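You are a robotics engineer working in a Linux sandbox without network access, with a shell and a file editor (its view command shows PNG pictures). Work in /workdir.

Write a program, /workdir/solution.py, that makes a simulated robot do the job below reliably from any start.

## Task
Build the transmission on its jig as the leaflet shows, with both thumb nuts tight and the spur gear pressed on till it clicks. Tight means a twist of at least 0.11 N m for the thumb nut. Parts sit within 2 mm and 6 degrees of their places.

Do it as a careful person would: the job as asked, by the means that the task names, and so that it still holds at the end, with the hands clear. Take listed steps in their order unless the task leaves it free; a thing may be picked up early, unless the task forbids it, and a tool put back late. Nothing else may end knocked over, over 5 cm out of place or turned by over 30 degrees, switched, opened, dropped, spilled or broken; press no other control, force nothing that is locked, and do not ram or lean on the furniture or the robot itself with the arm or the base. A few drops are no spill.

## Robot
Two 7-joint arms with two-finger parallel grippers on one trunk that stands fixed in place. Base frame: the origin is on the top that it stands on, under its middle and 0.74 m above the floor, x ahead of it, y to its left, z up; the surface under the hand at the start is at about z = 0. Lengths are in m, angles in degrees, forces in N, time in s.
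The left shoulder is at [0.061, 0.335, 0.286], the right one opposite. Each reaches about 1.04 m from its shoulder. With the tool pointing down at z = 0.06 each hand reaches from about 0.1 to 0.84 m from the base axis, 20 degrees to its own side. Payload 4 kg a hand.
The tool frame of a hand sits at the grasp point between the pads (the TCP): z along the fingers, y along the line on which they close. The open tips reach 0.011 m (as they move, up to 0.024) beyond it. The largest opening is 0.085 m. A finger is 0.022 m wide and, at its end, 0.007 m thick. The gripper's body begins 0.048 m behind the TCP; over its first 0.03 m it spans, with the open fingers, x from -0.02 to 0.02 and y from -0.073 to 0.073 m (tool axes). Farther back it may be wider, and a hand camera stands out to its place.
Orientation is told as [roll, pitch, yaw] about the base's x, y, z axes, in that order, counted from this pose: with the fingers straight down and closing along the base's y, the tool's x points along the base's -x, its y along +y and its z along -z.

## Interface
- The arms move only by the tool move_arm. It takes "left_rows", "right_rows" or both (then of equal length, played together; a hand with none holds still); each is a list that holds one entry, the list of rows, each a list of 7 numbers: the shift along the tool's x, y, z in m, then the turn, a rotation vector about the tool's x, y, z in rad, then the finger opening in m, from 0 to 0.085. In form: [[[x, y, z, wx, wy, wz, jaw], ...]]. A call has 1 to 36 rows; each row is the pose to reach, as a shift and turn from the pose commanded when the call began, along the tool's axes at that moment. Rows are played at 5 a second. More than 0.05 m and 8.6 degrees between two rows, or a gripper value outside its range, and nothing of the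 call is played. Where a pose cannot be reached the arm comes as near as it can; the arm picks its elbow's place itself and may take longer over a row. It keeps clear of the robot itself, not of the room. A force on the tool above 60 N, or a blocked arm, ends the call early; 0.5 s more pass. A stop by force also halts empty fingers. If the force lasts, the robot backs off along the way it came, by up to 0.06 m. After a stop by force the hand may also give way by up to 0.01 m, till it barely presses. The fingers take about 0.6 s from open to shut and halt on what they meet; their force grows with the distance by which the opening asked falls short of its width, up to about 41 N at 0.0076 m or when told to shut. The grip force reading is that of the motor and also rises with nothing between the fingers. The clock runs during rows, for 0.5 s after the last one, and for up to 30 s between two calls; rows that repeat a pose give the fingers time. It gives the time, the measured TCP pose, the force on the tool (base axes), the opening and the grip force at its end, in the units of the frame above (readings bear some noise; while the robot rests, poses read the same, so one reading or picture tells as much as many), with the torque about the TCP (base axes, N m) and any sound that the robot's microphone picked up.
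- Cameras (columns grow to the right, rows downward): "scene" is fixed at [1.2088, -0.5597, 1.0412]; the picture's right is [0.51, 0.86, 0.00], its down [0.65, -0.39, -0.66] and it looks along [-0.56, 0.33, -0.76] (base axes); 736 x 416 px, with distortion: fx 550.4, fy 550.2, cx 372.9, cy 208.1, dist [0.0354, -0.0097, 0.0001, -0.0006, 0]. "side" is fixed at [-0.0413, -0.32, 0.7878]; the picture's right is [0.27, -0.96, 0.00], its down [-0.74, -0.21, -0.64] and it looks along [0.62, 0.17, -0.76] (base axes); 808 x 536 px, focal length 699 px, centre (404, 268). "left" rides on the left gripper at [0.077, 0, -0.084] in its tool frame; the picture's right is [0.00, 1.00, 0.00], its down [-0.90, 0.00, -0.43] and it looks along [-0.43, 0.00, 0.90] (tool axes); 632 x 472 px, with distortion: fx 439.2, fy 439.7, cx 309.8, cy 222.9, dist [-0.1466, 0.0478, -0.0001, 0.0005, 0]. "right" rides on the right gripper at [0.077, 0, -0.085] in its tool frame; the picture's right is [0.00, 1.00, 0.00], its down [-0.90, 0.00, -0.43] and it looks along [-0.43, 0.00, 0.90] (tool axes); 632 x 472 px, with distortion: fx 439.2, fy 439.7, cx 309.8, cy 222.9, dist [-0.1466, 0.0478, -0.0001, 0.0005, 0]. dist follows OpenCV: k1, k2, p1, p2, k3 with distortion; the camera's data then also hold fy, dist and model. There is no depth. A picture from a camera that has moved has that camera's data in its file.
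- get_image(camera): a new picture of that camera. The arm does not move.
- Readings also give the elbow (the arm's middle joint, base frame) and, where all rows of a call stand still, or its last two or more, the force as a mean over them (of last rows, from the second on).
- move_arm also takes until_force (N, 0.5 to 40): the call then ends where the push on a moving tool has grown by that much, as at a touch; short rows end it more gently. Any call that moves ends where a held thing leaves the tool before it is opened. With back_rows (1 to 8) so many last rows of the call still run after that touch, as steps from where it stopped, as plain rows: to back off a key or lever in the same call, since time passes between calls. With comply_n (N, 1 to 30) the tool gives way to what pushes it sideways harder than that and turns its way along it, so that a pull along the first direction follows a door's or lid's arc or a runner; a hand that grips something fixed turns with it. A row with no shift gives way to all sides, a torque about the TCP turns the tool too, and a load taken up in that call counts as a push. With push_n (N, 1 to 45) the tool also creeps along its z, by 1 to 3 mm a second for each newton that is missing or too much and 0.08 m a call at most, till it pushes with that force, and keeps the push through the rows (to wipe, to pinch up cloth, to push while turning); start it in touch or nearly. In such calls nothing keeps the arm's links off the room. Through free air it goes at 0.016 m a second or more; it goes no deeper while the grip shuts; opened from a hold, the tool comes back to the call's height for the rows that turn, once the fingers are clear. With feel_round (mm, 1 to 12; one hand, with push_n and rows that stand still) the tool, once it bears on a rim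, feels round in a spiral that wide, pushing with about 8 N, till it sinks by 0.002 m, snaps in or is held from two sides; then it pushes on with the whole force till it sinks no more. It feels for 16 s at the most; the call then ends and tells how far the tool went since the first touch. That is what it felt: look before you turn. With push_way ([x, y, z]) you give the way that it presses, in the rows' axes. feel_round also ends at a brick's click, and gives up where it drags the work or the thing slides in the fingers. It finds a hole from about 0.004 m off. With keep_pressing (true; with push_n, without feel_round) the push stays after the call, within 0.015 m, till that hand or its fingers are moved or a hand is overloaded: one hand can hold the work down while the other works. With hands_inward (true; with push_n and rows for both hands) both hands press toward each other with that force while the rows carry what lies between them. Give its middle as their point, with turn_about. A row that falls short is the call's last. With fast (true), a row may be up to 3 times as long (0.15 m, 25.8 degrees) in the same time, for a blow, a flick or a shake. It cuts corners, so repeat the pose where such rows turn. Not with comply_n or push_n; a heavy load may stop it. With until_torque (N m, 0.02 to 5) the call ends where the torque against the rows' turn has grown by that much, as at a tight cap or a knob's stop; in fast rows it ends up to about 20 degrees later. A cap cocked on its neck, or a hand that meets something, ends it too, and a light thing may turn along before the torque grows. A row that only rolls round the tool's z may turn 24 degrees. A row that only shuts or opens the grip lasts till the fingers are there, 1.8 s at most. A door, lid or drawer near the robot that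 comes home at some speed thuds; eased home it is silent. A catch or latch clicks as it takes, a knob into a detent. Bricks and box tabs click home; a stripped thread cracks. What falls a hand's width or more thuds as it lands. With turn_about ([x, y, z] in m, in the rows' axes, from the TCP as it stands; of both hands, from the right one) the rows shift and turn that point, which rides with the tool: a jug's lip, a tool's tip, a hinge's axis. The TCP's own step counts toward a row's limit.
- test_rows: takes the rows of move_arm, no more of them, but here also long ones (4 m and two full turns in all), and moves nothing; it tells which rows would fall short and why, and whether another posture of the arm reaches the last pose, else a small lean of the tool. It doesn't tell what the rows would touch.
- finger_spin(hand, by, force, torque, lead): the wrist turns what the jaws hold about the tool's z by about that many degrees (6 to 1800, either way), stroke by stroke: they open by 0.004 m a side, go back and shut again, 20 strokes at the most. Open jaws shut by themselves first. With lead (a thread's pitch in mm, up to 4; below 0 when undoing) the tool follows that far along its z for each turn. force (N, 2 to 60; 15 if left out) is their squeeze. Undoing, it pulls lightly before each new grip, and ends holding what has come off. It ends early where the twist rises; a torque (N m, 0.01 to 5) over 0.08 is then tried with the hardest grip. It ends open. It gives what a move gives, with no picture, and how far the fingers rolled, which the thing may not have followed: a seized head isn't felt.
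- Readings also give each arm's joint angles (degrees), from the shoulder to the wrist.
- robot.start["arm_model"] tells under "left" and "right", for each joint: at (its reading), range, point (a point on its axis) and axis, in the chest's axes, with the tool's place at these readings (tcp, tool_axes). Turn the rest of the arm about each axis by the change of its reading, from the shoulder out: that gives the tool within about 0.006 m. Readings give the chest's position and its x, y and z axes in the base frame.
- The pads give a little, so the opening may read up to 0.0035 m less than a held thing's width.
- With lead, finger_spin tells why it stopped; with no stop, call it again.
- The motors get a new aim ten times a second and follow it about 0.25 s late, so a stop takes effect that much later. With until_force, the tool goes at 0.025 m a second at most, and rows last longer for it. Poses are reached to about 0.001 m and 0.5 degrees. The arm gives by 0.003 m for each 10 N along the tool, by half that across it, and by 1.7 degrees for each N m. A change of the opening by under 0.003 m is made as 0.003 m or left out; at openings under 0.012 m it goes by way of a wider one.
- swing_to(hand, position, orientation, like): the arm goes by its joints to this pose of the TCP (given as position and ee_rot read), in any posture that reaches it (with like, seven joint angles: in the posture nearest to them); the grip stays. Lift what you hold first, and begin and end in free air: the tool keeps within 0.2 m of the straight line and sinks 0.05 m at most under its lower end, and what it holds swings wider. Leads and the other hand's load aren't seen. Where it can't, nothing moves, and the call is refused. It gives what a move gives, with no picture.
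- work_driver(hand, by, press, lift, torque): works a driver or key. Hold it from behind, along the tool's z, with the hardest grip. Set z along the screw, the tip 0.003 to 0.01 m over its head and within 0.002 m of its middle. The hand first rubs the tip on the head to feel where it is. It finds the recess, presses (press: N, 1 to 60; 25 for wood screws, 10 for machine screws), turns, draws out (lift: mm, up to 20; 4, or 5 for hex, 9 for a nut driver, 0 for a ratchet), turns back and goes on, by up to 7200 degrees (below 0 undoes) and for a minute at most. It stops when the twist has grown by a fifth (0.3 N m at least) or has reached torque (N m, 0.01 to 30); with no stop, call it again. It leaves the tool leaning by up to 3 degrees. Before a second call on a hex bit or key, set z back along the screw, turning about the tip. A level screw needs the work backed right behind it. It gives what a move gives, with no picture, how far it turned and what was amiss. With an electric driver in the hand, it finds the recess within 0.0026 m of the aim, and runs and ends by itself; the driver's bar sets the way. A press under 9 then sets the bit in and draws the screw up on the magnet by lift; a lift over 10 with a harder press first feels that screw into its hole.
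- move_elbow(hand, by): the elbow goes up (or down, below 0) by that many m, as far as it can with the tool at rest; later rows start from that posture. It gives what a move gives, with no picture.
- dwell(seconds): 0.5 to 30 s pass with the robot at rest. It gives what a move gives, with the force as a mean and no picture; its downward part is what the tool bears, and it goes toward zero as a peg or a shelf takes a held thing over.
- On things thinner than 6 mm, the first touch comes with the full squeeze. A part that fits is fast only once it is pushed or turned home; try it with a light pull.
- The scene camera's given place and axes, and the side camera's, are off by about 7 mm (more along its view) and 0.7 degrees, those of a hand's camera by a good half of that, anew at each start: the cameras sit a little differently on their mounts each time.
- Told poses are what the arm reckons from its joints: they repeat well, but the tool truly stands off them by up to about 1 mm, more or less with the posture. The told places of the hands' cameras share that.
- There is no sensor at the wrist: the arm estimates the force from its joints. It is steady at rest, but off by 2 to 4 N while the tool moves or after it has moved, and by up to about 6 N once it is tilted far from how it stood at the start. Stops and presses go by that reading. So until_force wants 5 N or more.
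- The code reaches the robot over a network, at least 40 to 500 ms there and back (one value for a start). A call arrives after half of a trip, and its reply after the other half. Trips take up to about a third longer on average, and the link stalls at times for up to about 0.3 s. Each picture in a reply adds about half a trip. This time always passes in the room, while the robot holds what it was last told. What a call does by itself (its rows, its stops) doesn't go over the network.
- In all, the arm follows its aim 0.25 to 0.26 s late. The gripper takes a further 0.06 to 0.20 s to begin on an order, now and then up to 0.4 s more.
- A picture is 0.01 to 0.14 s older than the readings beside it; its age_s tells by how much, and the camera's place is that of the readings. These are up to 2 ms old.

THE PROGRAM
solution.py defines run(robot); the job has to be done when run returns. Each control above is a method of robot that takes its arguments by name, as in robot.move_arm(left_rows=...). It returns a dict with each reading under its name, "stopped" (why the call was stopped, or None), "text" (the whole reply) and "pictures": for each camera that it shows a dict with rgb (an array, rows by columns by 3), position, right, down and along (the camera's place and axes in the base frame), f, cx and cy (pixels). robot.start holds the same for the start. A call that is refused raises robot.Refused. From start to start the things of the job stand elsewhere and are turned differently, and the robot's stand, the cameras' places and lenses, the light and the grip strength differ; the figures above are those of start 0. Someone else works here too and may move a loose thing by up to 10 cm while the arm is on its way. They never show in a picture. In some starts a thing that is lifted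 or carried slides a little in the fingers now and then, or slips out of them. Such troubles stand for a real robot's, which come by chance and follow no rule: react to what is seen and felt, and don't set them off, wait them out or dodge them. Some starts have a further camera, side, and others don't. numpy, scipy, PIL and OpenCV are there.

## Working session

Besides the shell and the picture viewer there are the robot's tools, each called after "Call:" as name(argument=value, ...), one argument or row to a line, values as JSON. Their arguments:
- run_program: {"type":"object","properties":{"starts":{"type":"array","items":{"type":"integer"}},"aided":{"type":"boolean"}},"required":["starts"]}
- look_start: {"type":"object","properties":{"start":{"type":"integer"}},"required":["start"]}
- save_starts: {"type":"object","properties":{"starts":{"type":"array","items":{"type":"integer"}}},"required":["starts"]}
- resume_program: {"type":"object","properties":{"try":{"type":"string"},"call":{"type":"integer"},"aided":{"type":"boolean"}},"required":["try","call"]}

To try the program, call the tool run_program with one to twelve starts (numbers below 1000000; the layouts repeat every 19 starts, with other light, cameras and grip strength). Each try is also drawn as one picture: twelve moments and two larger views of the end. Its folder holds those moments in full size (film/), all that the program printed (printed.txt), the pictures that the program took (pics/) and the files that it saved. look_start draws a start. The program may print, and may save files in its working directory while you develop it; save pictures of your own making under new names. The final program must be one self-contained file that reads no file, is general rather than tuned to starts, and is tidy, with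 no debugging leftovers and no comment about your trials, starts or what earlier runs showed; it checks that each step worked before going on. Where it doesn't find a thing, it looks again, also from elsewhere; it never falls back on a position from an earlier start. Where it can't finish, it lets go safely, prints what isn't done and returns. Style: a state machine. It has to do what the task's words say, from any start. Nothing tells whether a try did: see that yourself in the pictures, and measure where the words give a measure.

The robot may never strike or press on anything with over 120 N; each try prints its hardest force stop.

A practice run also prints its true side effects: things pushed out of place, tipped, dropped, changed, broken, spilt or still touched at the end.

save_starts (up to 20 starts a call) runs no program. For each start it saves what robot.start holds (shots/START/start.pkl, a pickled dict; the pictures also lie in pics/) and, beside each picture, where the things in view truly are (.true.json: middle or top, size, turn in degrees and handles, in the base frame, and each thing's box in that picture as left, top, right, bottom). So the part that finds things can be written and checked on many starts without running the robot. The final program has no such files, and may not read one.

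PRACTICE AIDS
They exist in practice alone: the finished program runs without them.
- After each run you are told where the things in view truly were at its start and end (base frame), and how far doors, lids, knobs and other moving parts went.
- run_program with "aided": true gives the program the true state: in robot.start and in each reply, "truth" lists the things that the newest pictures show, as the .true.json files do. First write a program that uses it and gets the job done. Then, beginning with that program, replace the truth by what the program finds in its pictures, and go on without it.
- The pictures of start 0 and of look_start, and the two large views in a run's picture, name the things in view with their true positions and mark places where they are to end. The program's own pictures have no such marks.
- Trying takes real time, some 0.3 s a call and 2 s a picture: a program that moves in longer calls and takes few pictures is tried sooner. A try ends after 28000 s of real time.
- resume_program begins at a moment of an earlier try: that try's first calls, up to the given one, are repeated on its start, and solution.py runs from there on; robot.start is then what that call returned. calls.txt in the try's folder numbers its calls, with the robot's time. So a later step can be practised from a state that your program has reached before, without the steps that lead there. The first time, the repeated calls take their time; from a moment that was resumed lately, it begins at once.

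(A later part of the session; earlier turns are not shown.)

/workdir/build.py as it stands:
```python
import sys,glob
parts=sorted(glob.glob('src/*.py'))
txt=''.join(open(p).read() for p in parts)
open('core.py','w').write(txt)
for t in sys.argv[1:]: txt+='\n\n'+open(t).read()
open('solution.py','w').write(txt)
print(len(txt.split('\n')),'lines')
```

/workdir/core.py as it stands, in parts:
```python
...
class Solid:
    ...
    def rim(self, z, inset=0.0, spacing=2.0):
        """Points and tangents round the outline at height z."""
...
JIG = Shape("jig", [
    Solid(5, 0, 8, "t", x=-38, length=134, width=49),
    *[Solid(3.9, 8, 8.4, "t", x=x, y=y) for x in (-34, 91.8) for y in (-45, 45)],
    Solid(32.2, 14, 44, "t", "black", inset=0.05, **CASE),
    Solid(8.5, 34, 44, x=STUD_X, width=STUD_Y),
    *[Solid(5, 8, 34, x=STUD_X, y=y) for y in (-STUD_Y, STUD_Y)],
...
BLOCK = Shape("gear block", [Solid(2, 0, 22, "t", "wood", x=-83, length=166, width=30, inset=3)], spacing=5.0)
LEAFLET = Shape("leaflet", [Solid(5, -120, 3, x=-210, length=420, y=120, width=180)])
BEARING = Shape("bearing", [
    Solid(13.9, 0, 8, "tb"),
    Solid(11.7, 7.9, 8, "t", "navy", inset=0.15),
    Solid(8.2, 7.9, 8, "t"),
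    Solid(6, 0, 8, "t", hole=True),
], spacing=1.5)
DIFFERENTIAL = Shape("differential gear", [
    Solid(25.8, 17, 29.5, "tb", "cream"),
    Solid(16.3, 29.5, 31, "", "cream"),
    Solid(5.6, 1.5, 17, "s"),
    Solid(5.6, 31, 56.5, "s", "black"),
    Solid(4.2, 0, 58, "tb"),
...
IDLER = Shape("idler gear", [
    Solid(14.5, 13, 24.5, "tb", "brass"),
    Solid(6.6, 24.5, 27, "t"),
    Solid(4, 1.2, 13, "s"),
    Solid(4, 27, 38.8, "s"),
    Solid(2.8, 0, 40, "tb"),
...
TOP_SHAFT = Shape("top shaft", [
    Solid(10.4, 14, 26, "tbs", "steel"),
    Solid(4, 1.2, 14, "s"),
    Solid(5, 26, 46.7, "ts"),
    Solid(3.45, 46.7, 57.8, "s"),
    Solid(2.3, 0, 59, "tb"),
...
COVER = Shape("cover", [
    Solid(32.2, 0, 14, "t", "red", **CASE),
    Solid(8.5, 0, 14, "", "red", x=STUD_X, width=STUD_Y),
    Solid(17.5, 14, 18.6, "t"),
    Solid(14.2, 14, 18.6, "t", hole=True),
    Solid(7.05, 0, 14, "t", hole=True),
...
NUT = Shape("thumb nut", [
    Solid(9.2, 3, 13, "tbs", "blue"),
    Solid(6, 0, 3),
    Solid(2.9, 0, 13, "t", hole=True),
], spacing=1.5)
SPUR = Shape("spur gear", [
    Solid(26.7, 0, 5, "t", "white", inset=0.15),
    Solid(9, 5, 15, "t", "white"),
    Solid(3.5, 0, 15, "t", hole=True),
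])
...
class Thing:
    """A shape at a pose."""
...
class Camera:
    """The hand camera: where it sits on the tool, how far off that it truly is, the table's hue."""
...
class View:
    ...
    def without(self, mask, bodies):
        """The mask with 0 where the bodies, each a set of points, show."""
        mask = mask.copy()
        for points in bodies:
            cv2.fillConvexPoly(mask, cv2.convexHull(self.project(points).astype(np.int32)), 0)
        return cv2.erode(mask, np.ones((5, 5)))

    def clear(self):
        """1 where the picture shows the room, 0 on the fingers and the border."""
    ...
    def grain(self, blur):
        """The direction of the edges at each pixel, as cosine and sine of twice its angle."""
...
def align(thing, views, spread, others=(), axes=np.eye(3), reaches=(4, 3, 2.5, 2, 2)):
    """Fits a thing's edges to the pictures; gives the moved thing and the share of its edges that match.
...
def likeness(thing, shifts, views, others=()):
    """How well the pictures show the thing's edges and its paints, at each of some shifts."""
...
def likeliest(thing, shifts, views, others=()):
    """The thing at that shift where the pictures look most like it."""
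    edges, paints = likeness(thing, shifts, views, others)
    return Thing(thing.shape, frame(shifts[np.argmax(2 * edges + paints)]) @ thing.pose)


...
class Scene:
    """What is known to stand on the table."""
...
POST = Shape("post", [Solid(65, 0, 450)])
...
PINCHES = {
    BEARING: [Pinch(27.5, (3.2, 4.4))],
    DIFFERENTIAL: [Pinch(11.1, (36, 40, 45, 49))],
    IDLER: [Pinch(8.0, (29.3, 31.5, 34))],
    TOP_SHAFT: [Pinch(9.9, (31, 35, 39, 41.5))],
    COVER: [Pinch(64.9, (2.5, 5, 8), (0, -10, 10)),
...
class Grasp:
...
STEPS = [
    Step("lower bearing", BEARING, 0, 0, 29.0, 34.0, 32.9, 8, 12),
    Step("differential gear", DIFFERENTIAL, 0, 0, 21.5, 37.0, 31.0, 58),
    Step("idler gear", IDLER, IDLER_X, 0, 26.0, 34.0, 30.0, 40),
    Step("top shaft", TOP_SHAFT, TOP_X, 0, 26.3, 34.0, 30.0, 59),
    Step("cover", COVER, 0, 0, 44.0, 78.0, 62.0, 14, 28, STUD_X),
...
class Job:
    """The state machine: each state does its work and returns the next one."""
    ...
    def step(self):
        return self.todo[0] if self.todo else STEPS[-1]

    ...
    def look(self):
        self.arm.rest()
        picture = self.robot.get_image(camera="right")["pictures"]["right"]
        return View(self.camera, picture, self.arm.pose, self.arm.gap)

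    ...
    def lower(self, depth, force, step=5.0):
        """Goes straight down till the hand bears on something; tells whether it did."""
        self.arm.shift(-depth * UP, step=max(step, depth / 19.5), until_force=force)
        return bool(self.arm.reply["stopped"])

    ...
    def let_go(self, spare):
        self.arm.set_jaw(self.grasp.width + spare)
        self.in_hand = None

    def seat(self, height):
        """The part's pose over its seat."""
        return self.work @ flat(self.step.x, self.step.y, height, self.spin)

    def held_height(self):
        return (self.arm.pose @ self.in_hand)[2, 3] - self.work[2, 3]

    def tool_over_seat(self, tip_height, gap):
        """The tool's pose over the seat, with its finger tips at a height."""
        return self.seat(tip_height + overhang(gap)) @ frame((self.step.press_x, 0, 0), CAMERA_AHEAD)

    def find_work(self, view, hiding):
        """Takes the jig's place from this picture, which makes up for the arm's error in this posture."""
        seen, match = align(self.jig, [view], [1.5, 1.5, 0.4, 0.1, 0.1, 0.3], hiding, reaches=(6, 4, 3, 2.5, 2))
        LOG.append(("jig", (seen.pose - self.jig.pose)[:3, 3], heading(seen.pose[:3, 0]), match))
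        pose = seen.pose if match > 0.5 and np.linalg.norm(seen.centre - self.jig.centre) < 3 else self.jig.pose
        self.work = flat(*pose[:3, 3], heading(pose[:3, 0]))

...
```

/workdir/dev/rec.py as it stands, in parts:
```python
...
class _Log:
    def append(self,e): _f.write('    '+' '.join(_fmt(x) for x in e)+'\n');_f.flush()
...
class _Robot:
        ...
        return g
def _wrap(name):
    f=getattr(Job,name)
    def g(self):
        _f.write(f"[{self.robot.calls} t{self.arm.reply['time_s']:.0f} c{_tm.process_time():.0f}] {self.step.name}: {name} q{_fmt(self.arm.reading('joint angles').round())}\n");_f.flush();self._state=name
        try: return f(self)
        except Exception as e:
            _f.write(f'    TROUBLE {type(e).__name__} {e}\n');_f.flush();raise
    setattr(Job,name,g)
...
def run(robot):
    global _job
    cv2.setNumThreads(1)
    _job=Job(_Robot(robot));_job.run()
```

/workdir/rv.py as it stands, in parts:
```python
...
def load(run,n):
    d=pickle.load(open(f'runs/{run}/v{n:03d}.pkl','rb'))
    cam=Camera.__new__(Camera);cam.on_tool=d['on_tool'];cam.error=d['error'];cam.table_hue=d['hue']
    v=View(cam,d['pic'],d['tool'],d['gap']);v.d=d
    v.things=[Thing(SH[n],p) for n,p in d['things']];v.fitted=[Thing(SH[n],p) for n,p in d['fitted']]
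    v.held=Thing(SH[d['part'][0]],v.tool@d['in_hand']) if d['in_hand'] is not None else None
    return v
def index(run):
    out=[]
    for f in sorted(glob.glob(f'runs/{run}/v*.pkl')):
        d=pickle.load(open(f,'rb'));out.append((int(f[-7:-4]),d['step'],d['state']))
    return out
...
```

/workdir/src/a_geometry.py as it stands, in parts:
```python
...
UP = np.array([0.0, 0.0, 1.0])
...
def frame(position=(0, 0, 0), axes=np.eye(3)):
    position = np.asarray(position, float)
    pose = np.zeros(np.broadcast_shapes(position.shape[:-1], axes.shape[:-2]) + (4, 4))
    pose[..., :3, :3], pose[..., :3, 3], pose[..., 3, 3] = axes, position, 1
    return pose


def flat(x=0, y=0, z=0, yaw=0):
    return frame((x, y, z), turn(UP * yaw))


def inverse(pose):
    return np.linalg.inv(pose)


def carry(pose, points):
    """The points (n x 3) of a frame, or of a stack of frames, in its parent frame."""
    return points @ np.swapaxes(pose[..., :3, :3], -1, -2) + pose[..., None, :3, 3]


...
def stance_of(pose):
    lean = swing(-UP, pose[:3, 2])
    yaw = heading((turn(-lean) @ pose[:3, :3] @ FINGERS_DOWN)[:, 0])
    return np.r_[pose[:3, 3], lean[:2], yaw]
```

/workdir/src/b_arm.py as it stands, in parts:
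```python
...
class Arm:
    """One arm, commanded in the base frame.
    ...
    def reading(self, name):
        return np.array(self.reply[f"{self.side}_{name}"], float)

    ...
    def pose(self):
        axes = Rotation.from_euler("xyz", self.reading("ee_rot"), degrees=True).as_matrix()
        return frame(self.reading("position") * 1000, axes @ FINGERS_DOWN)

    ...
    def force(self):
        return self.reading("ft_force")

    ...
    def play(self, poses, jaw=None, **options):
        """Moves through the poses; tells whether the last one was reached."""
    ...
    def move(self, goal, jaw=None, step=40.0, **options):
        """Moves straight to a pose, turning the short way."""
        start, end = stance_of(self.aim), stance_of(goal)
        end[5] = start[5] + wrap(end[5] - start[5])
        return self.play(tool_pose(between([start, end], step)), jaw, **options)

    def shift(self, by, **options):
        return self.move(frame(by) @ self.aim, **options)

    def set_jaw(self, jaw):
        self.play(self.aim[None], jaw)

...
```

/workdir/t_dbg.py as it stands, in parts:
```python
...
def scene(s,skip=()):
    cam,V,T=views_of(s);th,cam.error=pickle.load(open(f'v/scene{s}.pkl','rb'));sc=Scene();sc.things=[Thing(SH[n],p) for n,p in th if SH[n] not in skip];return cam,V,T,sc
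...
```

```bash
cd /workdir && python3 - <<'EOF'
s=open('dev/rec.py').read()
s=s.replace('''_f.flush();self._state=name
''','''_f.flush();self._state=name;_save(self,name)
''')
s=s.replace('''def _wrap(name):''','''_SH={x.name:x for x in (JIG,BLOCK,LEAFLET,BEARING,DIFFERENTIAL,IDLER,TOP_SHAFT,COVER,NUT,SPUR,POST)}
_CL={c.__name__:c for c in (Thing,Grasp,Scene,Camera)}
def _pack(o,memo):
    if isinstance(o,Shape): return ('@shape',o.name)
    if isinstance(o,Step): return ('@step',o.name)
    if type(o).__name__ in _CL:
        if id(o) in memo: return ('@ref',id(o))
        memo.add(id(o));return ('@obj',type(o).__name__,id(o),{k:_pack(v,memo) for k,v in vars(o).items()})
    if isinstance(o,View): return None
    if isinstance(o,list): return [_pack(x,memo) for x in o]
    return o
def _unpack(o,memo):
    if isinstance(o,tuple) and o and isinstance(o[0],str) and o[0][:1]=='@':
        if o[0]=='@shape': return _SH[o[1]]
        if o[0]=='@step': return [x for x in STEPS if x.name==o[1]][0]
        if o[0]=='@ref': return memo[o[1]]
        x=memo[o[2]]=_CL[o[1]].__new__(_CL[o[1]]);x.__dict__.update({k:_unpack(v,memo) for k,v in o[3].items()});return x
    if isinstance(o,list): return [_unpack(x,memo) for x in o]
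    return o
def _save(job,name):
    memo=set();d={k:_pack(v,memo) for k,v in vars(job).items() if k not in('robot','arm')}
    with open('states.pkl','ab') as f: _pk.dump((job.robot.calls,name,d,job.arm.aim,job.arm.jaw,job.arm.heard),f)
def _restore(job,run,call):
    with open(f'/workdir/runs/{run}/states.pkl','rb') as f:
        while True:
            c,name,d,aim,jaw,heard=_pk.load(f)
            if c==call: break
    memo={};job.__dict__.update({k:_unpack(v,memo) for k,v in d.items()});job.arm.aim,job.arm.jaw,job.arm.heard=aim,jaw,heard;job.robot.calls=call
    return name
def _wrap(name):''')
s=s.replace('''    _job=Job(_Robot(robot));_job.run()''','''    r=_Robot(robot)
    if 'RESUME' in globals():
        if 'right' not in (r.start.get('pictures') or {}): r.start=dict(r.start,pictures=robot.get_image(camera='right')['pictures'])
        _job=Job(r);_job.prepare=getattr(_job,_restore(_job,*RESUME))
    else: _job=Job(r)
    _job.run()''')
open('dev/rec.py','w').write(s)
EOF
cat > dev/x_base.py <<'EOF'
import pickle
np.set_printoptions(suppress=True,precision=1,linewidth=170)
def load_job(robot,run,n):
    d=pickle.load(open(f'/workdir/runs/{run}/v{n:03d}.pkl','rb'))
    SH={x.name:x for x in (JIG,BLOCK,LEAFLET,BEARING,DIFFERENTIAL,IDLER,TOP_SHAFT,COVER,NUT,SPUR)}
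    j=Job.__new__(Job);j.robot=robot;j.arm=Arm(robot,'right');j.arm.jaw=0
    c=j.camera=Camera.__new__(Camera);c.on_tool,c.error,c.table_hue=d['on_tool'],d['error'],d['hue']
    j.scene=Scene();j.scene.things=[Thing(SH[a],p) for a,p in d['things']];j.jig=j.scene.things[0];j.fitted=[Thing(SH[a],p) for a,p in d['fitted']]
    j.todo=STEPS[[s.name for s in STEPS].index(d['step']):];j.in_hand=d['in_hand'];j.work=d['work'];j.spin=0;j.part=Thing(SH[d['part'][0]],d['part'][1])
    j.grasp=Grasp(None,PINCHES[j.part.shape][0].width,0,True,0);j.offers=0
    return j
EOF
cat > dev/x1.py <<'EOF'
def run(robot):
    j=load_job(robot,'017_start9',39);arm=j.arm;step=j.step
    v=j.look();j.find_work(v,[Thing(step.shape,v.tool@j.in_hand),*j.fitted])
    for over in (9,5,2): arm.move(j.seat(step.entry+over)@inverse(j.in_hand),step=2)
    real=arm.aim.copy()
    for k in range(22):
        arm.aim=real;real=frame(-1.5*UP)@real
        arm.play(np.array([real]*3))
        print((inverse(j.seat(0))@real@j.in_hand)[2,3].round(1),(inverse(j.seat(0))@arm.pose@j.in_hand)[:3,3],arm.force,arm.reading('torque').round(2).tolist(),arm.reply['stopped'] or '',arm.reply.get('heard',''))
        if arm.reply['stopped']: break
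EOF
python3 -c "
from rv import *
print([x for x in index('017_start9') if x[1]=='upper bearing'][:4])"; python3 build.py dev/x_base.py dev/x1.py; sed -n '249,251p' runs/017_start9/calls.txt | cut -c1-150
```

```text
[(37, 'upper bearing', 'inspect'), (38, 'upper bearing', 'pick'), (39, 'upper bearing', 'offer'), (40, 'upper bearing', 'search')]
1405 lines
249 711.6 s move_arm
250 712.9 s dwell
251 713.2 s get_image
```

Call:
resume_program(
  try="017_start9",
  call=249,
  aided=true,
)

```text
start 9: the program ran to its end; ended at 748 s after 27 calls; force stops 0; side effects: tr bearing1 is still touched; picture: runs/018_start9/film.png
truly, at the start (base frame, m): differential gear middle [0.4, -0.271, 0.029], turned 0.0 degrees; idler gear middle [0.263, -0.157, 0.02], turned -99.0 degrees; top shaft middle [0.516, -0.168, 0.03], turned 109.0 degrees; large ball bearing middle [0.578, -0.189, 0.004], turned -34.0 degrees; large ball bearing middle [0.293, 0.091, 0.004], turned -16.0 degrees; gear cover middle [0.695, -0.178, 0.01], turned 152.0 degrees; thumb nut middle [0.589, 0.0, 0.007], turned 156.0 degrees; thumb nut middle [0.485, -0.151, 0.007], turned 32.0 degrees; spur gear middle [0.869, -0.047, 0.008], turned -180.0 degrees; leaflet middle [0.646, 0.183, 0.133], turned 3.0 degrees; gear block middle [0.35, -0.025, 0.011], turned 0.0 degrees
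truly, at the end (base frame, m): differential gear middle [0.515, -0.069, 0.05], turned -1.0 degrees; idler gear middle [0.555, -0.07, 0.046], turned -99.0 degrees; top shaft middle [0.58, -0.07, 0.056], turned 109.0 degrees; large ball bearing middle [0.514, -0.07, 0.033], turned 72.0 degrees; large ball bearing middle [0.515, -0.069, 0.077], turned -15.0 degrees; gear cover middle [0.54, -0.07, 0.054], turned 0.0 degrees; thumb nut middle [0.544, -0.108, 0.065], turned -128.0 degrees; thumb nut middle [0.544, -0.032, 0.065], turned -29.0 degrees; spur gear middle [0.869, -0.047, 0.008], turned -180.0 degrees; gear block middle [0.35, -0.025, 0.011], turned 0.0 degrees; leaflet middle [0.646, 0.183, 0.133], turned 3.0 degrees
79.8 [-0.2  0.1 80. ] [1.2 0.  1.6] [-0.02, 0.32, -0.07]  
78.3 [-0.2  0.1 79.1] [1.2 0.1 1.2] [0.05, 0.37, -0.08]  
76.8 [ 0.   0.5 76.8] [ 1.  -0.3  1.4] [0.07, 0.37, 0.0]  
75.3 [ 0.   0.2 76. ] [ 1.  -0.3  1.3] [0.03, 0.32, -0.09]  
73.8 [ 0.4  0.4 75.7] [ 0.7 -0.6  4.2] [-0.04, 0.41, -0.14]  
72.3 [ 0.5  0.4 75.7] [ 0.1 -0.1  6.3] [-0.03, 0.4, -0.13]  
70.8 [ 0.5  0.4 75.7] [-0.3 -0.4  8.1] [-0.03, 0.43, -0.14]  
69.3 [ 0.8  0.7 75.5] [-0.9 -1.  11.3] [-0.01, 0.43, -0.13]  
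67.8 [ 0.9  0.8 75. ] [-0.7 -1.6 12.9] [-0.1, 0.47, -0.13]  
66.3 [ 1.1  0.8 74.1] [-1.2 -0.9 13.8] [-0.13, 0.51, -0.19]  
64.8 [ 0.7  1.  73.5] [-1.3 -2.  15.6] [-0.1, 0.42, -0.19]  
63.3 [ 1.   1.1 73.5] [-2.9 -2.1 18.8] [-0.14, 0.5, -0.19]  
61.8 [ 1.7  1.6 73.5] [-2.7 -2.1 20.1] [-0.16, 0.47, -0.23]  
60.3 [ 1.7  1.8 73.4] [-2.7 -2.  22.9] [-0.1, 0.47, -0.2]  
58.8 [ 2.   1.9 73.1] [-3.1 -2.6 24.5] [-0.13, 0.41, -0.19]  
57.3 [ 2.2  1.8 71.8] [-2.9 -2.2 24.5] [-0.13, 0.43, -0.14]  
55.8 [ 2.5  1.6 70.5] [-3.3 -1.8 24. ] [-0.17, 0.32, -0.11]  
54.3 [ 3.   1.6 66.9] [-2.1 -1.5 22.1] [0.04, 0.36, -0.13]  
52.8 [ 3.1  1.7 66.5] [-2.4 -2.1 24.4] [0.02, 0.35, -0.13]  
51.3 [ 3.   1.8 65.1] [-1.7 -2.1 24.6] [-0.03, 0.5, -0.09]  
49.8 [ 2.7  1.6 64.2] [-1.8 -2.4 24.5] [-0.04, 0.54, -0.06]  
48.3 [ 2.9  1.6 62.9] [-1.7 -2.1 24.6] [0.0, 0.46, -0.02]
```

```bash
cd /workdir && cat > dev/x1.py <<'EOF'
def run(robot):
    j=load_job(robot,'017_start9',39);arm=j.arm;step=j.step
    v=j.look();j.find_work(v,[Thing(step.shape,v.tool@j.in_hand),*j.fitted])
    for over in (9,5,2): arm.move(j.seat(step.entry+over)@inverse(j.in_hand),step=2)
    j.lower(25,10,step=2);h=j.held_height();j.let_go(6);arm.shift(25*UP,step=12);arm.set_jaw(17)
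    for over in (12,4,2): arm.move(j.tool_over_seat(h+8+over,17),step=12)
    f0=arm.force;ref=j.tool_over_seat(8,17)[:3,3]
    for k in range(30):
        off=arm.pose[:3,3]-ref;f=arm.force-f0
        by=np.r_[np.clip(-0.7*off[:2]+0.15*f[:2],-1.5,1.5),-2.5]
        goal=frame(by)@arm.aim
        ok=arm.play(np.array([goal]*2));arm.aim=goal
        print((goal[:3,3]-ref),arm.pose[:3,3]-ref,arm.force-f0,arm.reply['stopped'] or '',arm.reply.get('heard',''))
        if not ok or arm.force[2]>52: break
    arm.shift(60*UP,step=10)
EOF
python3 build.py dev/x_base.py dev/x1.py
```

```text
1410 lines
```

Call:
resume_program(
  try="017_start9",
  call=249,
  aided=true,
)

```text
start 9: the program ran to its end; ended at 753 s after 33 calls; force stops 0; side effects: none; picture: runs/019_start9/film.png
truly, at the start (base frame, m): differential gear middle [0.4, -0.271, 0.029], turned 0.0 degrees; idler gear middle [0.263, -0.157, 0.02], turned -99.0 degrees; top shaft middle [0.516, -0.168, 0.03], turned 109.0 degrees; large ball bearing middle [0.578, -0.189, 0.004], turned -34.0 degrees; large ball bearing middle [0.293, 0.091, 0.004], turned -16.0 degrees; gear cover middle [0.695, -0.178, 0.01], turned 152.0 degrees; thumb nut middle [0.589, 0.0, 0.007], turned 156.0 degrees; thumb nut middle [0.485, -0.151, 0.007], turned 32.0 degrees; spur gear middle [0.869, -0.047, 0.008], turned -180.0 degrees; leaflet middle [0.646, 0.183, 0.133], turned 3.0 degrees; gear block middle [0.35, -0.025, 0.011], turned 0.0 degrees
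truly, at the end (base frame, m): differential gear middle [0.514, -0.07, 0.05], turned 0.0 degrees; idler gear middle [0.555, -0.07, 0.046], turned -99.0 degrees; top shaft middle [0.58, -0.07, 0.056], turned 109.0 degrees; large ball bearing middle [0.514, -0.07, 0.062], turned -15.0 degrees; gear cover middle [0.54, -0.07, 0.054], turned 0.0 degrees; thumb nut middle [0.544, -0.108, 0.065], turned -128.0 degrees; thumb nut middle [0.544, -0.032, 0.065], turned -29.0 degrees; spur gear middle [0.869, -0.047, 0.008], turned -180.0 degrees; gear block middle [0.35, -0.025, 0.011], turned 0.0 degrees; leaflet middle [0.646, 0.183, 0.133], turned 3.0 degrees
[ 0.   0.  74.1] [ 0.2  0.  74.8] [-0.3 -0.4  1.6]  
[-0.1 -0.1 71.6] [ 0.5  0.1 74.8] [-0.9 -1.   5.6]  
[-0.6 -0.3 69.1] [-0.   0.  74.6] [-1.1 -1.2 10.3]  
[-0.7 -0.5 66.6] [ 0.3  0.2 73.7] [-2.4 -1.3 12.5]  
[-1.2 -0.9 64.1] [ 0.1  0.1 73.6] [-2.2 -1.1 15.5]  
[-1.6 -1.2 61.6] [ 0.1  0.2 73.6] [-3.3 -1.9 20.5]  
[-2.1 -1.6 59.1] [ 0.1  0.1 73.5] [-3.7 -1.3 23.4]  
[-2.7 -1.9 56.6] [ 0.4  0.2 71.6] [-2.8 -1.3 25. ]  
[-3.4 -2.3 54.1] [ 0.4  0.1 71.6] [-3.2 -0.9 28.1]  
[-4.1 -2.5 51.6] [-0.   0.4 68.8] [-2.5 -1.4 28.7]  
[-4.4 -3.  49.1] [-0.   0.3 66.9] [-1.8 -0.5 28.3]  
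[-4.7 -3.4 46.6] [ 0.2  0.3 64.4] [-1.2 -0.4 28.3]  
[-5.  -3.7 44.1] [-0.  -0.2 61.8] [-0.2  0.7 28.2]  
[-5.  -3.4 41.6] [-0.   0.1 61.3] [-2.1 -0.5 32.3]  
[-5.2 -3.6 39.1] [-0.1  0.1 61.3] [-2.9 -0.7 36.3]  
[-5.6 -3.8 36.6] [-0.1 -1.5 57.4] [-1.7 -2.2 35.5]  
[-5.7 -3.1 34.1] [-0.1 -1.4 57.4] [-3.1 -2.9 38.5]  
[-6.1 -2.6 31.6] [-0.1 -1.2 57.4] [-3.2 -4.  43.3]  
[-6.5 -2.4 29.1] [-0.1 -1.1 57.4] [-4.3 -4.7 46.9]  
[-7.  -2.4 26.6] [-0.1 -0.4 57.5] [-4.3 -5.4 51.9]
```

```bash
cd /workdir && cat > t_drift.py <<'EOF'
from rv import *
import sys
def drift(thing,before,after,blur=1.2):
    bodies=[carry(thing.pose,np.r_[s.rim(s.z0,spacing=4)[0],s.rim(s.z1,spacing=4)[0]]) for s in thing.shape.solids if not s.hole]
    on=1-before.without(np.ones_like(before.clear()),bodies)
    a=(before.grain(blur)*on[...,None])[16:-16,16:-16].astype(np.float32);b=after.grain(blur).astype(np.float32)
    sc=cv2.matchTemplate(b,a,cv2.TM_CCORR)
    r,c=np.unravel_index(sc.argmax(),sc.shape)
    nb=np.sqrt((a**2).sum()*((b*on[...,None])**2).sum())
    return (c-16,r-16),sc[16,16]/sc.max(),sc[16,16]/nb
if __name__=='__main__':
  for run in sys.argv[1:]:
    out=[]
    for n,step,state in index(run):
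        if state=='pick': a=load(run,n)
        if state=='offer':
            b=load(run,n);t=Thing(b.held.shape,a.tool@b.d['in_hand']);d,q,z=drift(t,a,b)
            out.append(f"{step[:5]}#{n} {d[0]},{d[1]} {q:.2f} {z:.2f}")
    print(run[4:],' | '.join(out))
EOF
python3 t_drift.py 017_start{7,0,9,3,14,15,8,11}
```

```text
start7 lower#11 0,0 1.00 0.82 | diffe#15 0,0 1.00 0.81 | idler#19 0,0 1.00 0.70 | top s#23 0,0 1.00 0.86 | cover#27 0,0 1.00 0.81 | first#31 0,0 1.00 0.70 | secon#35 0,0 1.00 0.68 | upper#39 0,0 1.00 0.84 | spur #43 0,0 1.00 0.72
start0 lower#11 0,0 1.00 0.83 | diffe#17 0,0 1.00 0.80 | idler#31 0,0 1.00 0.36 | top s#35 0,0 1.00 0.84 | cover#39 0,0 1.00 0.74
start9 lower#11 0,0 1.00 0.80 | diffe#15 0,0 1.00 0.80 | idler#19 0,0 1.00 0.75 | top s#23 0,0 1.00 0.83 | cover#27 0,0 1.00 0.68 | first#31 0,0 1.00 0.56 | secon#35 0,0 1.00 0.56 | upper#39 0,0 1.00 0.78
start3 lower#11 0,0 1.00 0.83 | diffe#15 0,0 1.00 0.82 | idler#19 0,0 1.00 0.71 | top s#23 0,0 1.00 0.73 | cover#27 0,0 1.00 0.76 | first#31 0,1 1.00 0.70 | secon#35 0,0 1.00 0.75 | upper#50 0,0 1.00 0.84
start14 lower#11 0,0 1.00 0.84 | diffe#15 0,0 1.00 0.82 | idler#19 0,0 1.00 0.65 | top s#23 0,0 1.00 0.30 | cover#27 0,0 1.00 0.77 | first#31 0,0 1.00 0.77 | secon#37 0,0 1.00 0.76 | upper#41 0,0 1.00 0.82 | spur #47 0,0 1.00 0.72
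start15 lower#11 0,-3 0.80 0.64 | diffe#15 0,0 1.00 0.84 | idler#19 2,1 0.99 0.42 | top s#23 0,0 1.00 0.82 | cover#27 -4,-2 0.91 0.40 | first#31 0,0 1.00 0.61 | secon#37 0,0 1.00 0.64 | upper#41 0,-1 0.91 0.76
start8 lower#11 0,0 1.00 0.83 | diffe#15 0,0 1.00 0.83 | idler#26 0,0 1.00 0.64 | top s#30 0,0 1.00 0.84 | cover#34 0,0 1.00 0.75 | first#38 0,0 1.00 0.74 | secon#42 0,0 1.00 0.63 | upper#57 0,0 1.00 0.80 | spur #63 0,0 1.00 0.70
start11 lower#11 0,0 1.00 0.81 | diffe#26 -3,0 0.81 0.38 | idler#49 -1,0 0.98 0.49 | idler#50 2,3 0.36 0.08 | top s#65 0,0 1.00 0.74 | cover#80 -5,0 0.88 0.42 | first#84 0,0 1.00 0.73 | secon#91 0,0 1.00 0.68 | upper#95 0,0 1.00 0.83 | spur #99 0,0 1.00 0.75
```

```bash
cd /workdir && cat > t_v2.py <<'EOF'
from rv import *
import sys
def pair(run,n,box,s=2):
    idx=index(run);m=max(k for k,_,st in idx if st=='pick' and k<n)
    a,b=load(run,m),load(run,n)
    g=lambda v:cv2.resize((255*(v.rgb/255)**.7).astype(np.uint8)[box[1]:box[3],box[0]:box[2]],None,fx=s,fy=s,interpolation=cv2.INTER_CUBIC)
    e=lambda v:cv2.resize(np.clip(np.linalg.norm(v.grain(1.2),axis=-1)*255,0,255).astype(np.uint8)[box[1]:box[3],box[0]:box[2]],None,fx=s,fy=s,interpolation=cv2.INTER_CUBIC)
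    ea,eb=e(a),e(b)
    print(run,m,n,a.gap,b.gap,stance_of(a.tool).round(),stance_of(b.tool).round())
    return np.hstack([g(a),g(b),np.dstack([ea,eb,eb])])
ims=[pair('017_start11',26,(200,150,420,390)),pair('017_start15',11,(200,190,420,400))]
cv2.imwrite('v/a.png',np.vstack(ims)[...,::-1])
ims=[pair('017_start11',80,(90,0,530,470),1),pair('017_start15',27,(90,0,530,470),1)]
cv2.imwrite('v/b.png',np.vstack(ims)[...,::-1])
EOF
python3 t_v2.py
```

```text
017_start11 25 26 11.2 11.2 [ 365. -263.   60.    0.   -0.   75.] [464. -70. 111.  -0.   0. 180.]
017_start15 10 11 27.099999999999998 27.099999999999998 [593.  20.  27.   0.   0.  75.] [464. -69.  76.   0.  -0. 180.]
017_start11 79 80 64.8 64.8 [ 561. -334.   21.    0.   -0. -109.] [464. -70. 112.  -0.   0. 180.]
017_start15 26 27 64.9 64.9 [ 694. -227.   20.    0.   -0.  -59.] [464. -70. 113.   0.   0. 179.]
```

View /workdir/v/a.png

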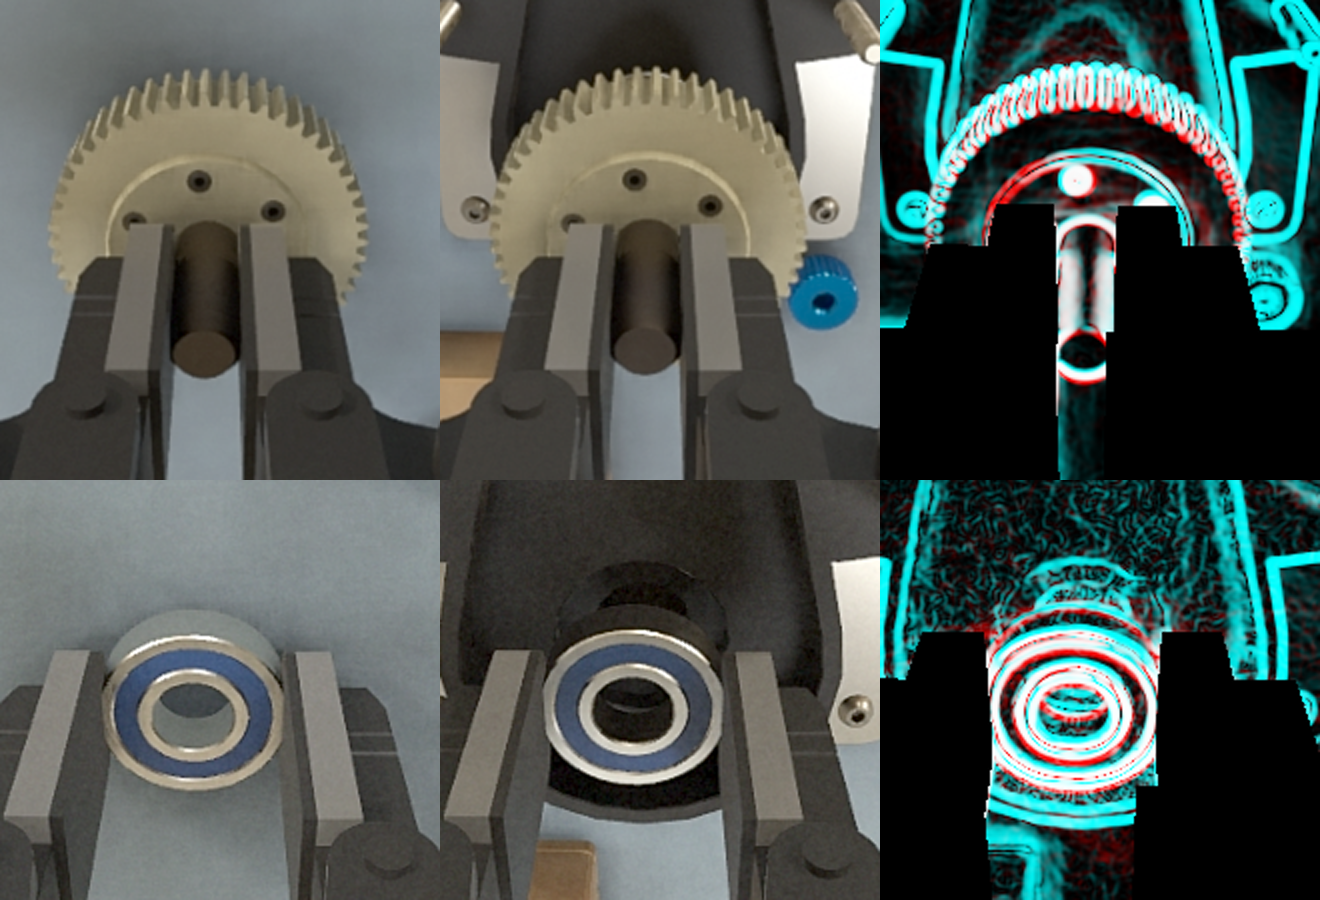

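View /workdir/v/b.png

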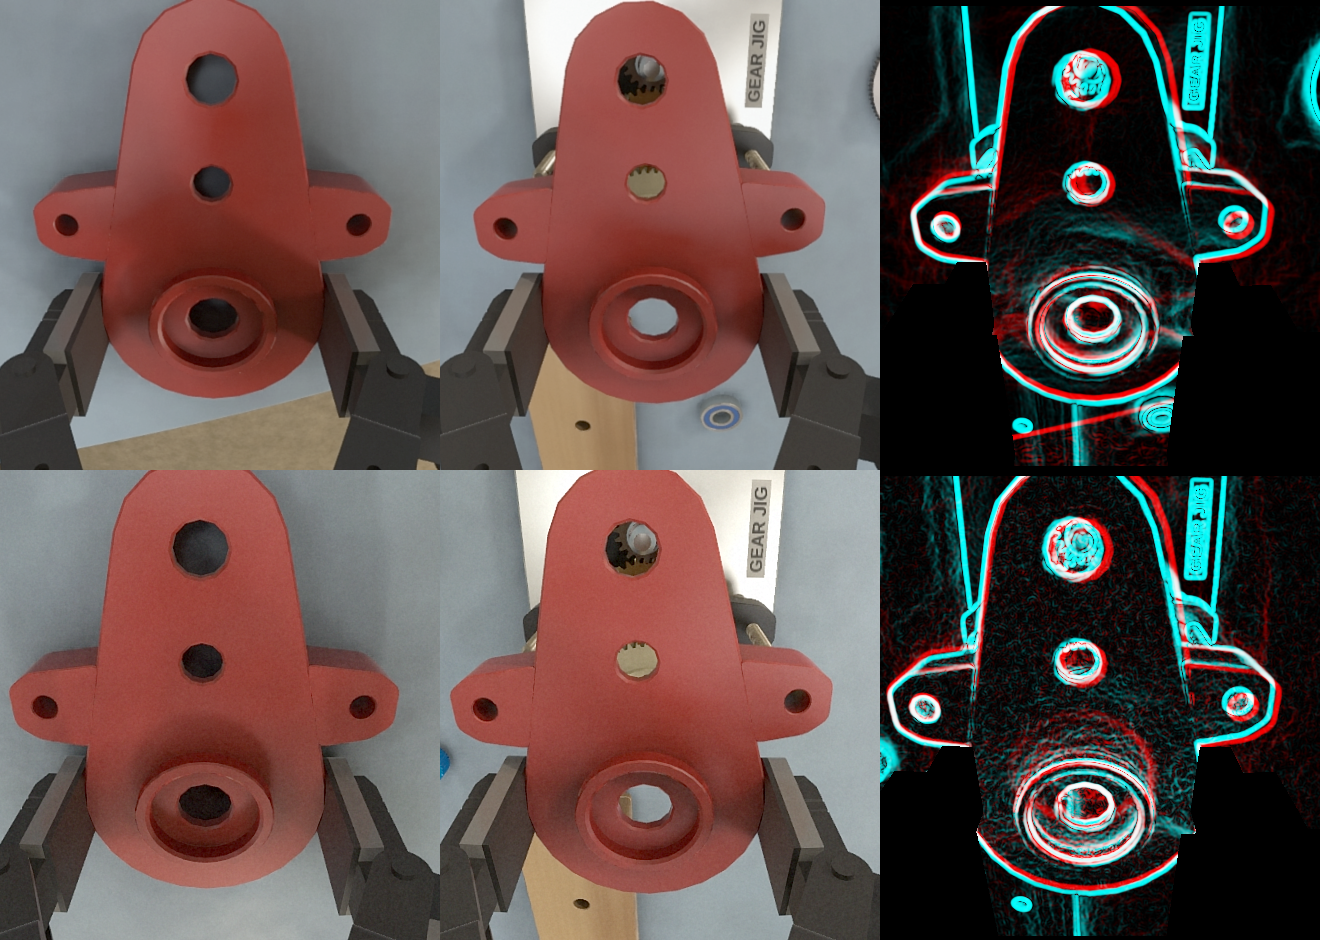

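```bash
cd /workdir && for s in 7 0 9 3 14 15 8 11; do echo -n "$s: "; grep -A2 ": pick" runs/017_start$s/trace.txt | grep -E "pick|hold" | sed 's/ q\[.*//; s/^\[[^]]*\] //; s/: pick//; s/ gear//; s/thumb //' | tr '\n' ' ' | sed 's/ hold \[[^]]*\]//g; s/  */ /g; s/\[ /[/g; s/ [-0-9.]*\] [0-9.]* /] /g; s/differential/diff/g; s/ bearing/B/g'; echo; done; for s in 7 0 9 3 14 15 8 11; do echo -n "$s: "; grep -E "calibr" runs/017_start$s/trace.txt; done
```

```text
7: lowerB [-0.47 -0.46] 0.99 diff [-0.09 0.42] 0.67 idler [-0.48 -0.4] 0.79 top shaft [-0.36 -0.48] 0.86 cover [-0.01 -0.3] 0.89 first nut [-0.68 -0.42] 1.00 second nut [-0.45 -0.38] 1.00 upperB [-0.47 -0.41] 0.99 spur [-0.58 -0.24 0.1] 0.88 
0: lowerB [-0.07 -0.05] 1.00 diff [-0.02 0.43] 0.75 diff [-0.43 -0.86] 0.70 idler [-1.02 -1.15] 0.58 top shaft [-1.93 0.93] 0.41 cover [0.16 -0.13 0.1] 0.93 
9: lowerB [-0.11 -0.39] 1.00 diff [-0.1 0.29] 0.76 idler [-0.45 -0.48] 0.94 top shaft [0.03 -0.65] 0.83 cover [0.13 -0.28] 0.91 first nut [-0.1 -0.56] 0.93 second nut [-0.17 -0.49] 0.98 upperB [-0.37 -0.33] 1.00 upperB upperB upperB upperB 
3: lowerB [-0.14 -0.11] 1.00 diff [0.05 0.7] 0.74 idler [-0.41 -0.23] 0.71 top shaft [0.44 -0.1] 0.83 cover [0.1 0.01] 0.88 first nut [-0.13 -0.16] 1.00 second nut [0.02 -0.02] 0.87 upperB [0.55 -0.07] 1.00 upperB [-0.41 -0.09] 1.00 upperB upperB upperB upperB upperB upperB upperB upperB upperB 
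14: lowerB [0.12 0.09] 1.00 diff [-0.31 0.84] 0.69 idler [-0.46 -0.02] 0.81 top shaft [0.19 1.16] 0.47 cover [0.06 0.15] 0.92 first nut [-0.77 0.11] 1.00 second nut [-0.64 -0.] 0.81 second nut [0.24 0.2] 0.96 upperB [0.17 0.09] 1.00 spur [0.16 0.25 0.1] 0.97 spur [0.09 0.21] 0.96 
15: lowerB [-0.1 -0.03] 0.99 diff [-0.27 0.69] 0.76 idler [0.8 0.63] 0.76 top shaft [0.32 -0.09 0.] 0.90 cover [0.75 -0.15] 0.92 first nut [-0.89 -0.15] 1.00 second nut [0.04 -0.05] 0.98 second nut [-0.05 0.02] 0.89 upperB [0.01 -0.04] 0.99 upperB upperB upperB 
8: lowerB [-0.37 -0.45] 1.00 diff [-0.45 0.37] 0.76 idler [-1.55 0.11] 0.83 idler [-0.22 0.41] 0.77 top shaft [0.06 -0.19] 0.81 cover [0.25 -0.33] 0.88 first nut [-0.39 -0.39] 1.00 second nut [-1.37 -0.45] 1.00 upperB upperB [-0.23 -0.4] 1.00 spur [-0.3 -0.5] 0.89 spur [-0.53 -0.37] 0.91 
11: lowerB [-0.29 -0.03] 1.00 diff [-0.35 0.71] 0.76 diff [0.21 -0.77] 0.83 idler [0.39 -0.4] 0.88 top shaft [0.58 0.1] 0.96 top shaft [0.08 -0.41] 0.72 cover [-0. 0.03] 0.91 cover [0.09 0.01] 0.85 first nut [-0.15 0.1] 0.98 second nut [-0.21 0.05] 0.93 second nut [-0.32 0.15 0.1] 0.87 upperB [-0.13 0.08] 0.98 spur [0.01 0.43] 0.86 
7:     calibrated [  2.67  -1.26   0.82  -0.2    0.04  -0.15 514.79 -70.84  -0.14] 5 0.53
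0:     calibrated [ -1.43   5.31  -2.75  -0.32   0.02  -0.22 513.73 -69.14  -0.01] 5 0.86
9:     calibrated [  1.27   0.81  -1.52   0.09  -0.03  -0.16 513.78 -69.97  -0.02] 5 0.67
3:     calibrated [ -0.13  -2.69   0.97  -0.44   0.17  -0.21 564.28 -70.28  -0.07] 5 0.65
14:     calibrated [ -1.81   0.64  -6.36  -0.03   0.19  -0.19 513.97 -69.95  -0.05] 5 0.73
15:     calibrated [  4.36  -1.08  -1.01   0.02  -0.13  -0.07 463.89 -69.74  -0.2 ] 5 0.64
8:     calibrated [ -0.26   0.02   2.84   0.37  -0.18  -0.11 514.01 -69.63   0.05] 5 0.95
11:     calibrated [  1.96   2.81 -10.79   0.24   0.26  -0.27 464.25 -70.21   0.07] 5 1.14
```

```bash
cd /workdir && cat > t_chk.py <<'EOF'
from rv import *
import sys,collections
def seat_fit(v,st,work,others):
    t=Thing(st.shape,work@flat(st.x,st.y,st.seat))
    shifts=np.array(list(product((-.6,0,.6),(-.6,0,.6),np.arange(-.5,st.entry-st.seat+1,.5))))
    g=likeliest(t,shifts,[v],others)
    s,m=align(g,[v],[.4,.4,1.5,1,1,.01],others)
    e,p=likeness(s,np.zeros((1,3)),[v],others)
    return m,e[0],p[0],(s.pose-t.pose)[2,3]
R=collections.defaultdict(list)
for run in sys.argv[1:]:
    for n,step,state in index(run):
        if state=='check':
            v=load(run,n);k=[s.name for s in STEPS].index(step);jig=v.things[0]
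            R[step,'+'].append(seat_fit(v,STEPS[k],v.d['work'],[jig,*v.fitted]))
            if k<8:
                me=Thing(STEPS[k].shape,v.d['work']@flat(STEPS[k].x,STEPS[k].y,STEPS[k].seat))
                R[STEPS[k+1].name,'-'].append(seat_fit(v,STEPS[k+1],v.d['work'],[jig,*v.fitted,me]))
for st in STEPS:
    for sg in '+-':
        if R[st.name,sg]: print(st.name[:8],sg,' | '.join('%.2f %.2f %.2f %.1f'%x for x in R[st.name,sg]).replace('0.','.'))
EOF
python3 t_chk.py 017_start{7,0,9,3,14,15,8,11}
```

```text
lower be + .97 .96 .82 -.2 | 1.00 .97 .80 -1.6 | .99 .94 .81 -.1 | .99 .95 .73 .6 | .98 .95 .74 -.1 | .98 .95 .83 .8 | .98 .94 .77 -.2 | .98 .95 .83 -1.0
differen + .75 .82 .86 -.3 | .68 .83 .90 -.7 | .69 .82 .88 -.6 | .60 .79 .84 4.8 | .69 .84 .84 -.4 | .76 .77 .87 -.8 | .71 .80 .86 -.5 | .77 .82 .84 .5
differen - .22 .20 .18 1.9 | .28 .21 .14 -.3 | .29 .23 .18 4.5 | .25 .23 .17 2.1 | .30 .25 .15 -.9 | .35 .22 .17 5.5 | .26 .24 .17 3.4 | .27 .24 .18 3.0
idler ge + .79 .64 .93 1.0 | .42 .37 .92 1.3 | .79 .60 .94 1.7 | .68 .63 .95 1.1 | .67 .67 .95 -.2 | .74 .48 .90 3.1 | .75 .62 .96 .3 | .75 .59 .87 1.3
idler ge - .11 .07 .00 -.3 | .17 .09 .00 -.8 | .17 .07 .00 -1.1 | .13 .07 .00 -.0 | .15 .08 .00 .4 | .16 .08 .01 -.5 | .14 .09 .00 -.6 | .12 .09 .00 -.3
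top shaf + .78 .45 .68 .1 | .65 .48 .68 3.2 | .63 .36 .70 2.8 | .58 .38 .76 1.2 | .60 .34 .68 5.2 | .67 .37 .72 .4 | .71 .40 .67 -.8 | .64 .33 .85 1.9
top shaf - .22 -.03 .68 .6 | .27 -.05 .82 1.7 | .33 -.03 .19 -.2 | .28 -.01 .32 1.2 | .37 .04 .25 3.1 | .33 -.01 .17 4.2 | .31 -.02 .48 5.1 | .24 .02 .06 .4
cover + .85 .75 .94 -.8 | .83 .74 .93 -.4 | .79 .74 .92 .2 | .81 .74 .91 -.5 | .83 .76 .92 .3 | .79 .74 .95 -1.0 | .87 .74 .94 -.4
cover - .43 .25 .00 .1 | .43 .30 .00 -.3 | .42 .29 .00 -.7 | .43 .27 .00 -.3 | .43 .36 .00 -.9 | .54 .28 .00 -.5 | .45 .28 .00 -.8 | .47 .31 .00 -.8
first th + .98 .88 .79 .4 | .94 .87 .68 .2 | .95 .87 .71 .5 | .95 .86 .77 .7 | .98 .90 .76 -.2 | .95 .87 .69 .6 | .94 .87 .67 -.4
first th - .25 .11 .00 -1.1 | .36 .12 .00 -.2 | .33 .14 .00 -.2 | .24 .12 .00 -.1 | .39 .14 .00 .2 | .26 .11 .00 -.9 | .29 .13 .00 -.1
second t + .94 .87 .74 .5 | .90 .88 .67 -.5 | .94 .86 .73 -.0 | .94 .85 .73 -.2 | .99 .89 .70 .2 | .94 .86 .71 .6 | .94 .87 .75 -.9
second t - .27 .12 .00 -1.1 | .33 .15 .00 -1.1 | .35 .13 .00 .0 | .26 .12 .00 -1.4 | .23 .05 .00 -.4 | .29 .13 .00 -1.2 | .28 .07 .00 -1.2
upper be + .98 .94 .83 -.5 | .99 .92 .71 .5 | .99 .93 .79 -.2 | .99 .95 .76 .6
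upper be - .37 .47 .00 -1.3 | .39 .42 .00 -1.0 | .48 .56 .00 -.6 | .35 .41 .00 -1.5 | .44 .47 .00 -.6 | .41 .47 .00 -1.1 | .33 .43 .00 -.4
spur gea + .93 .84 .87 -.0 | .93 .79 .85 .5 | .90 .78 .86 -.4 | .95 .79 .91 -.1
spur gea - .20 .07 .42 -1.2 | .19 .13 .44 -2.0 | .13 .06 .46 7.1 | .22 .11 .39 2.2
```

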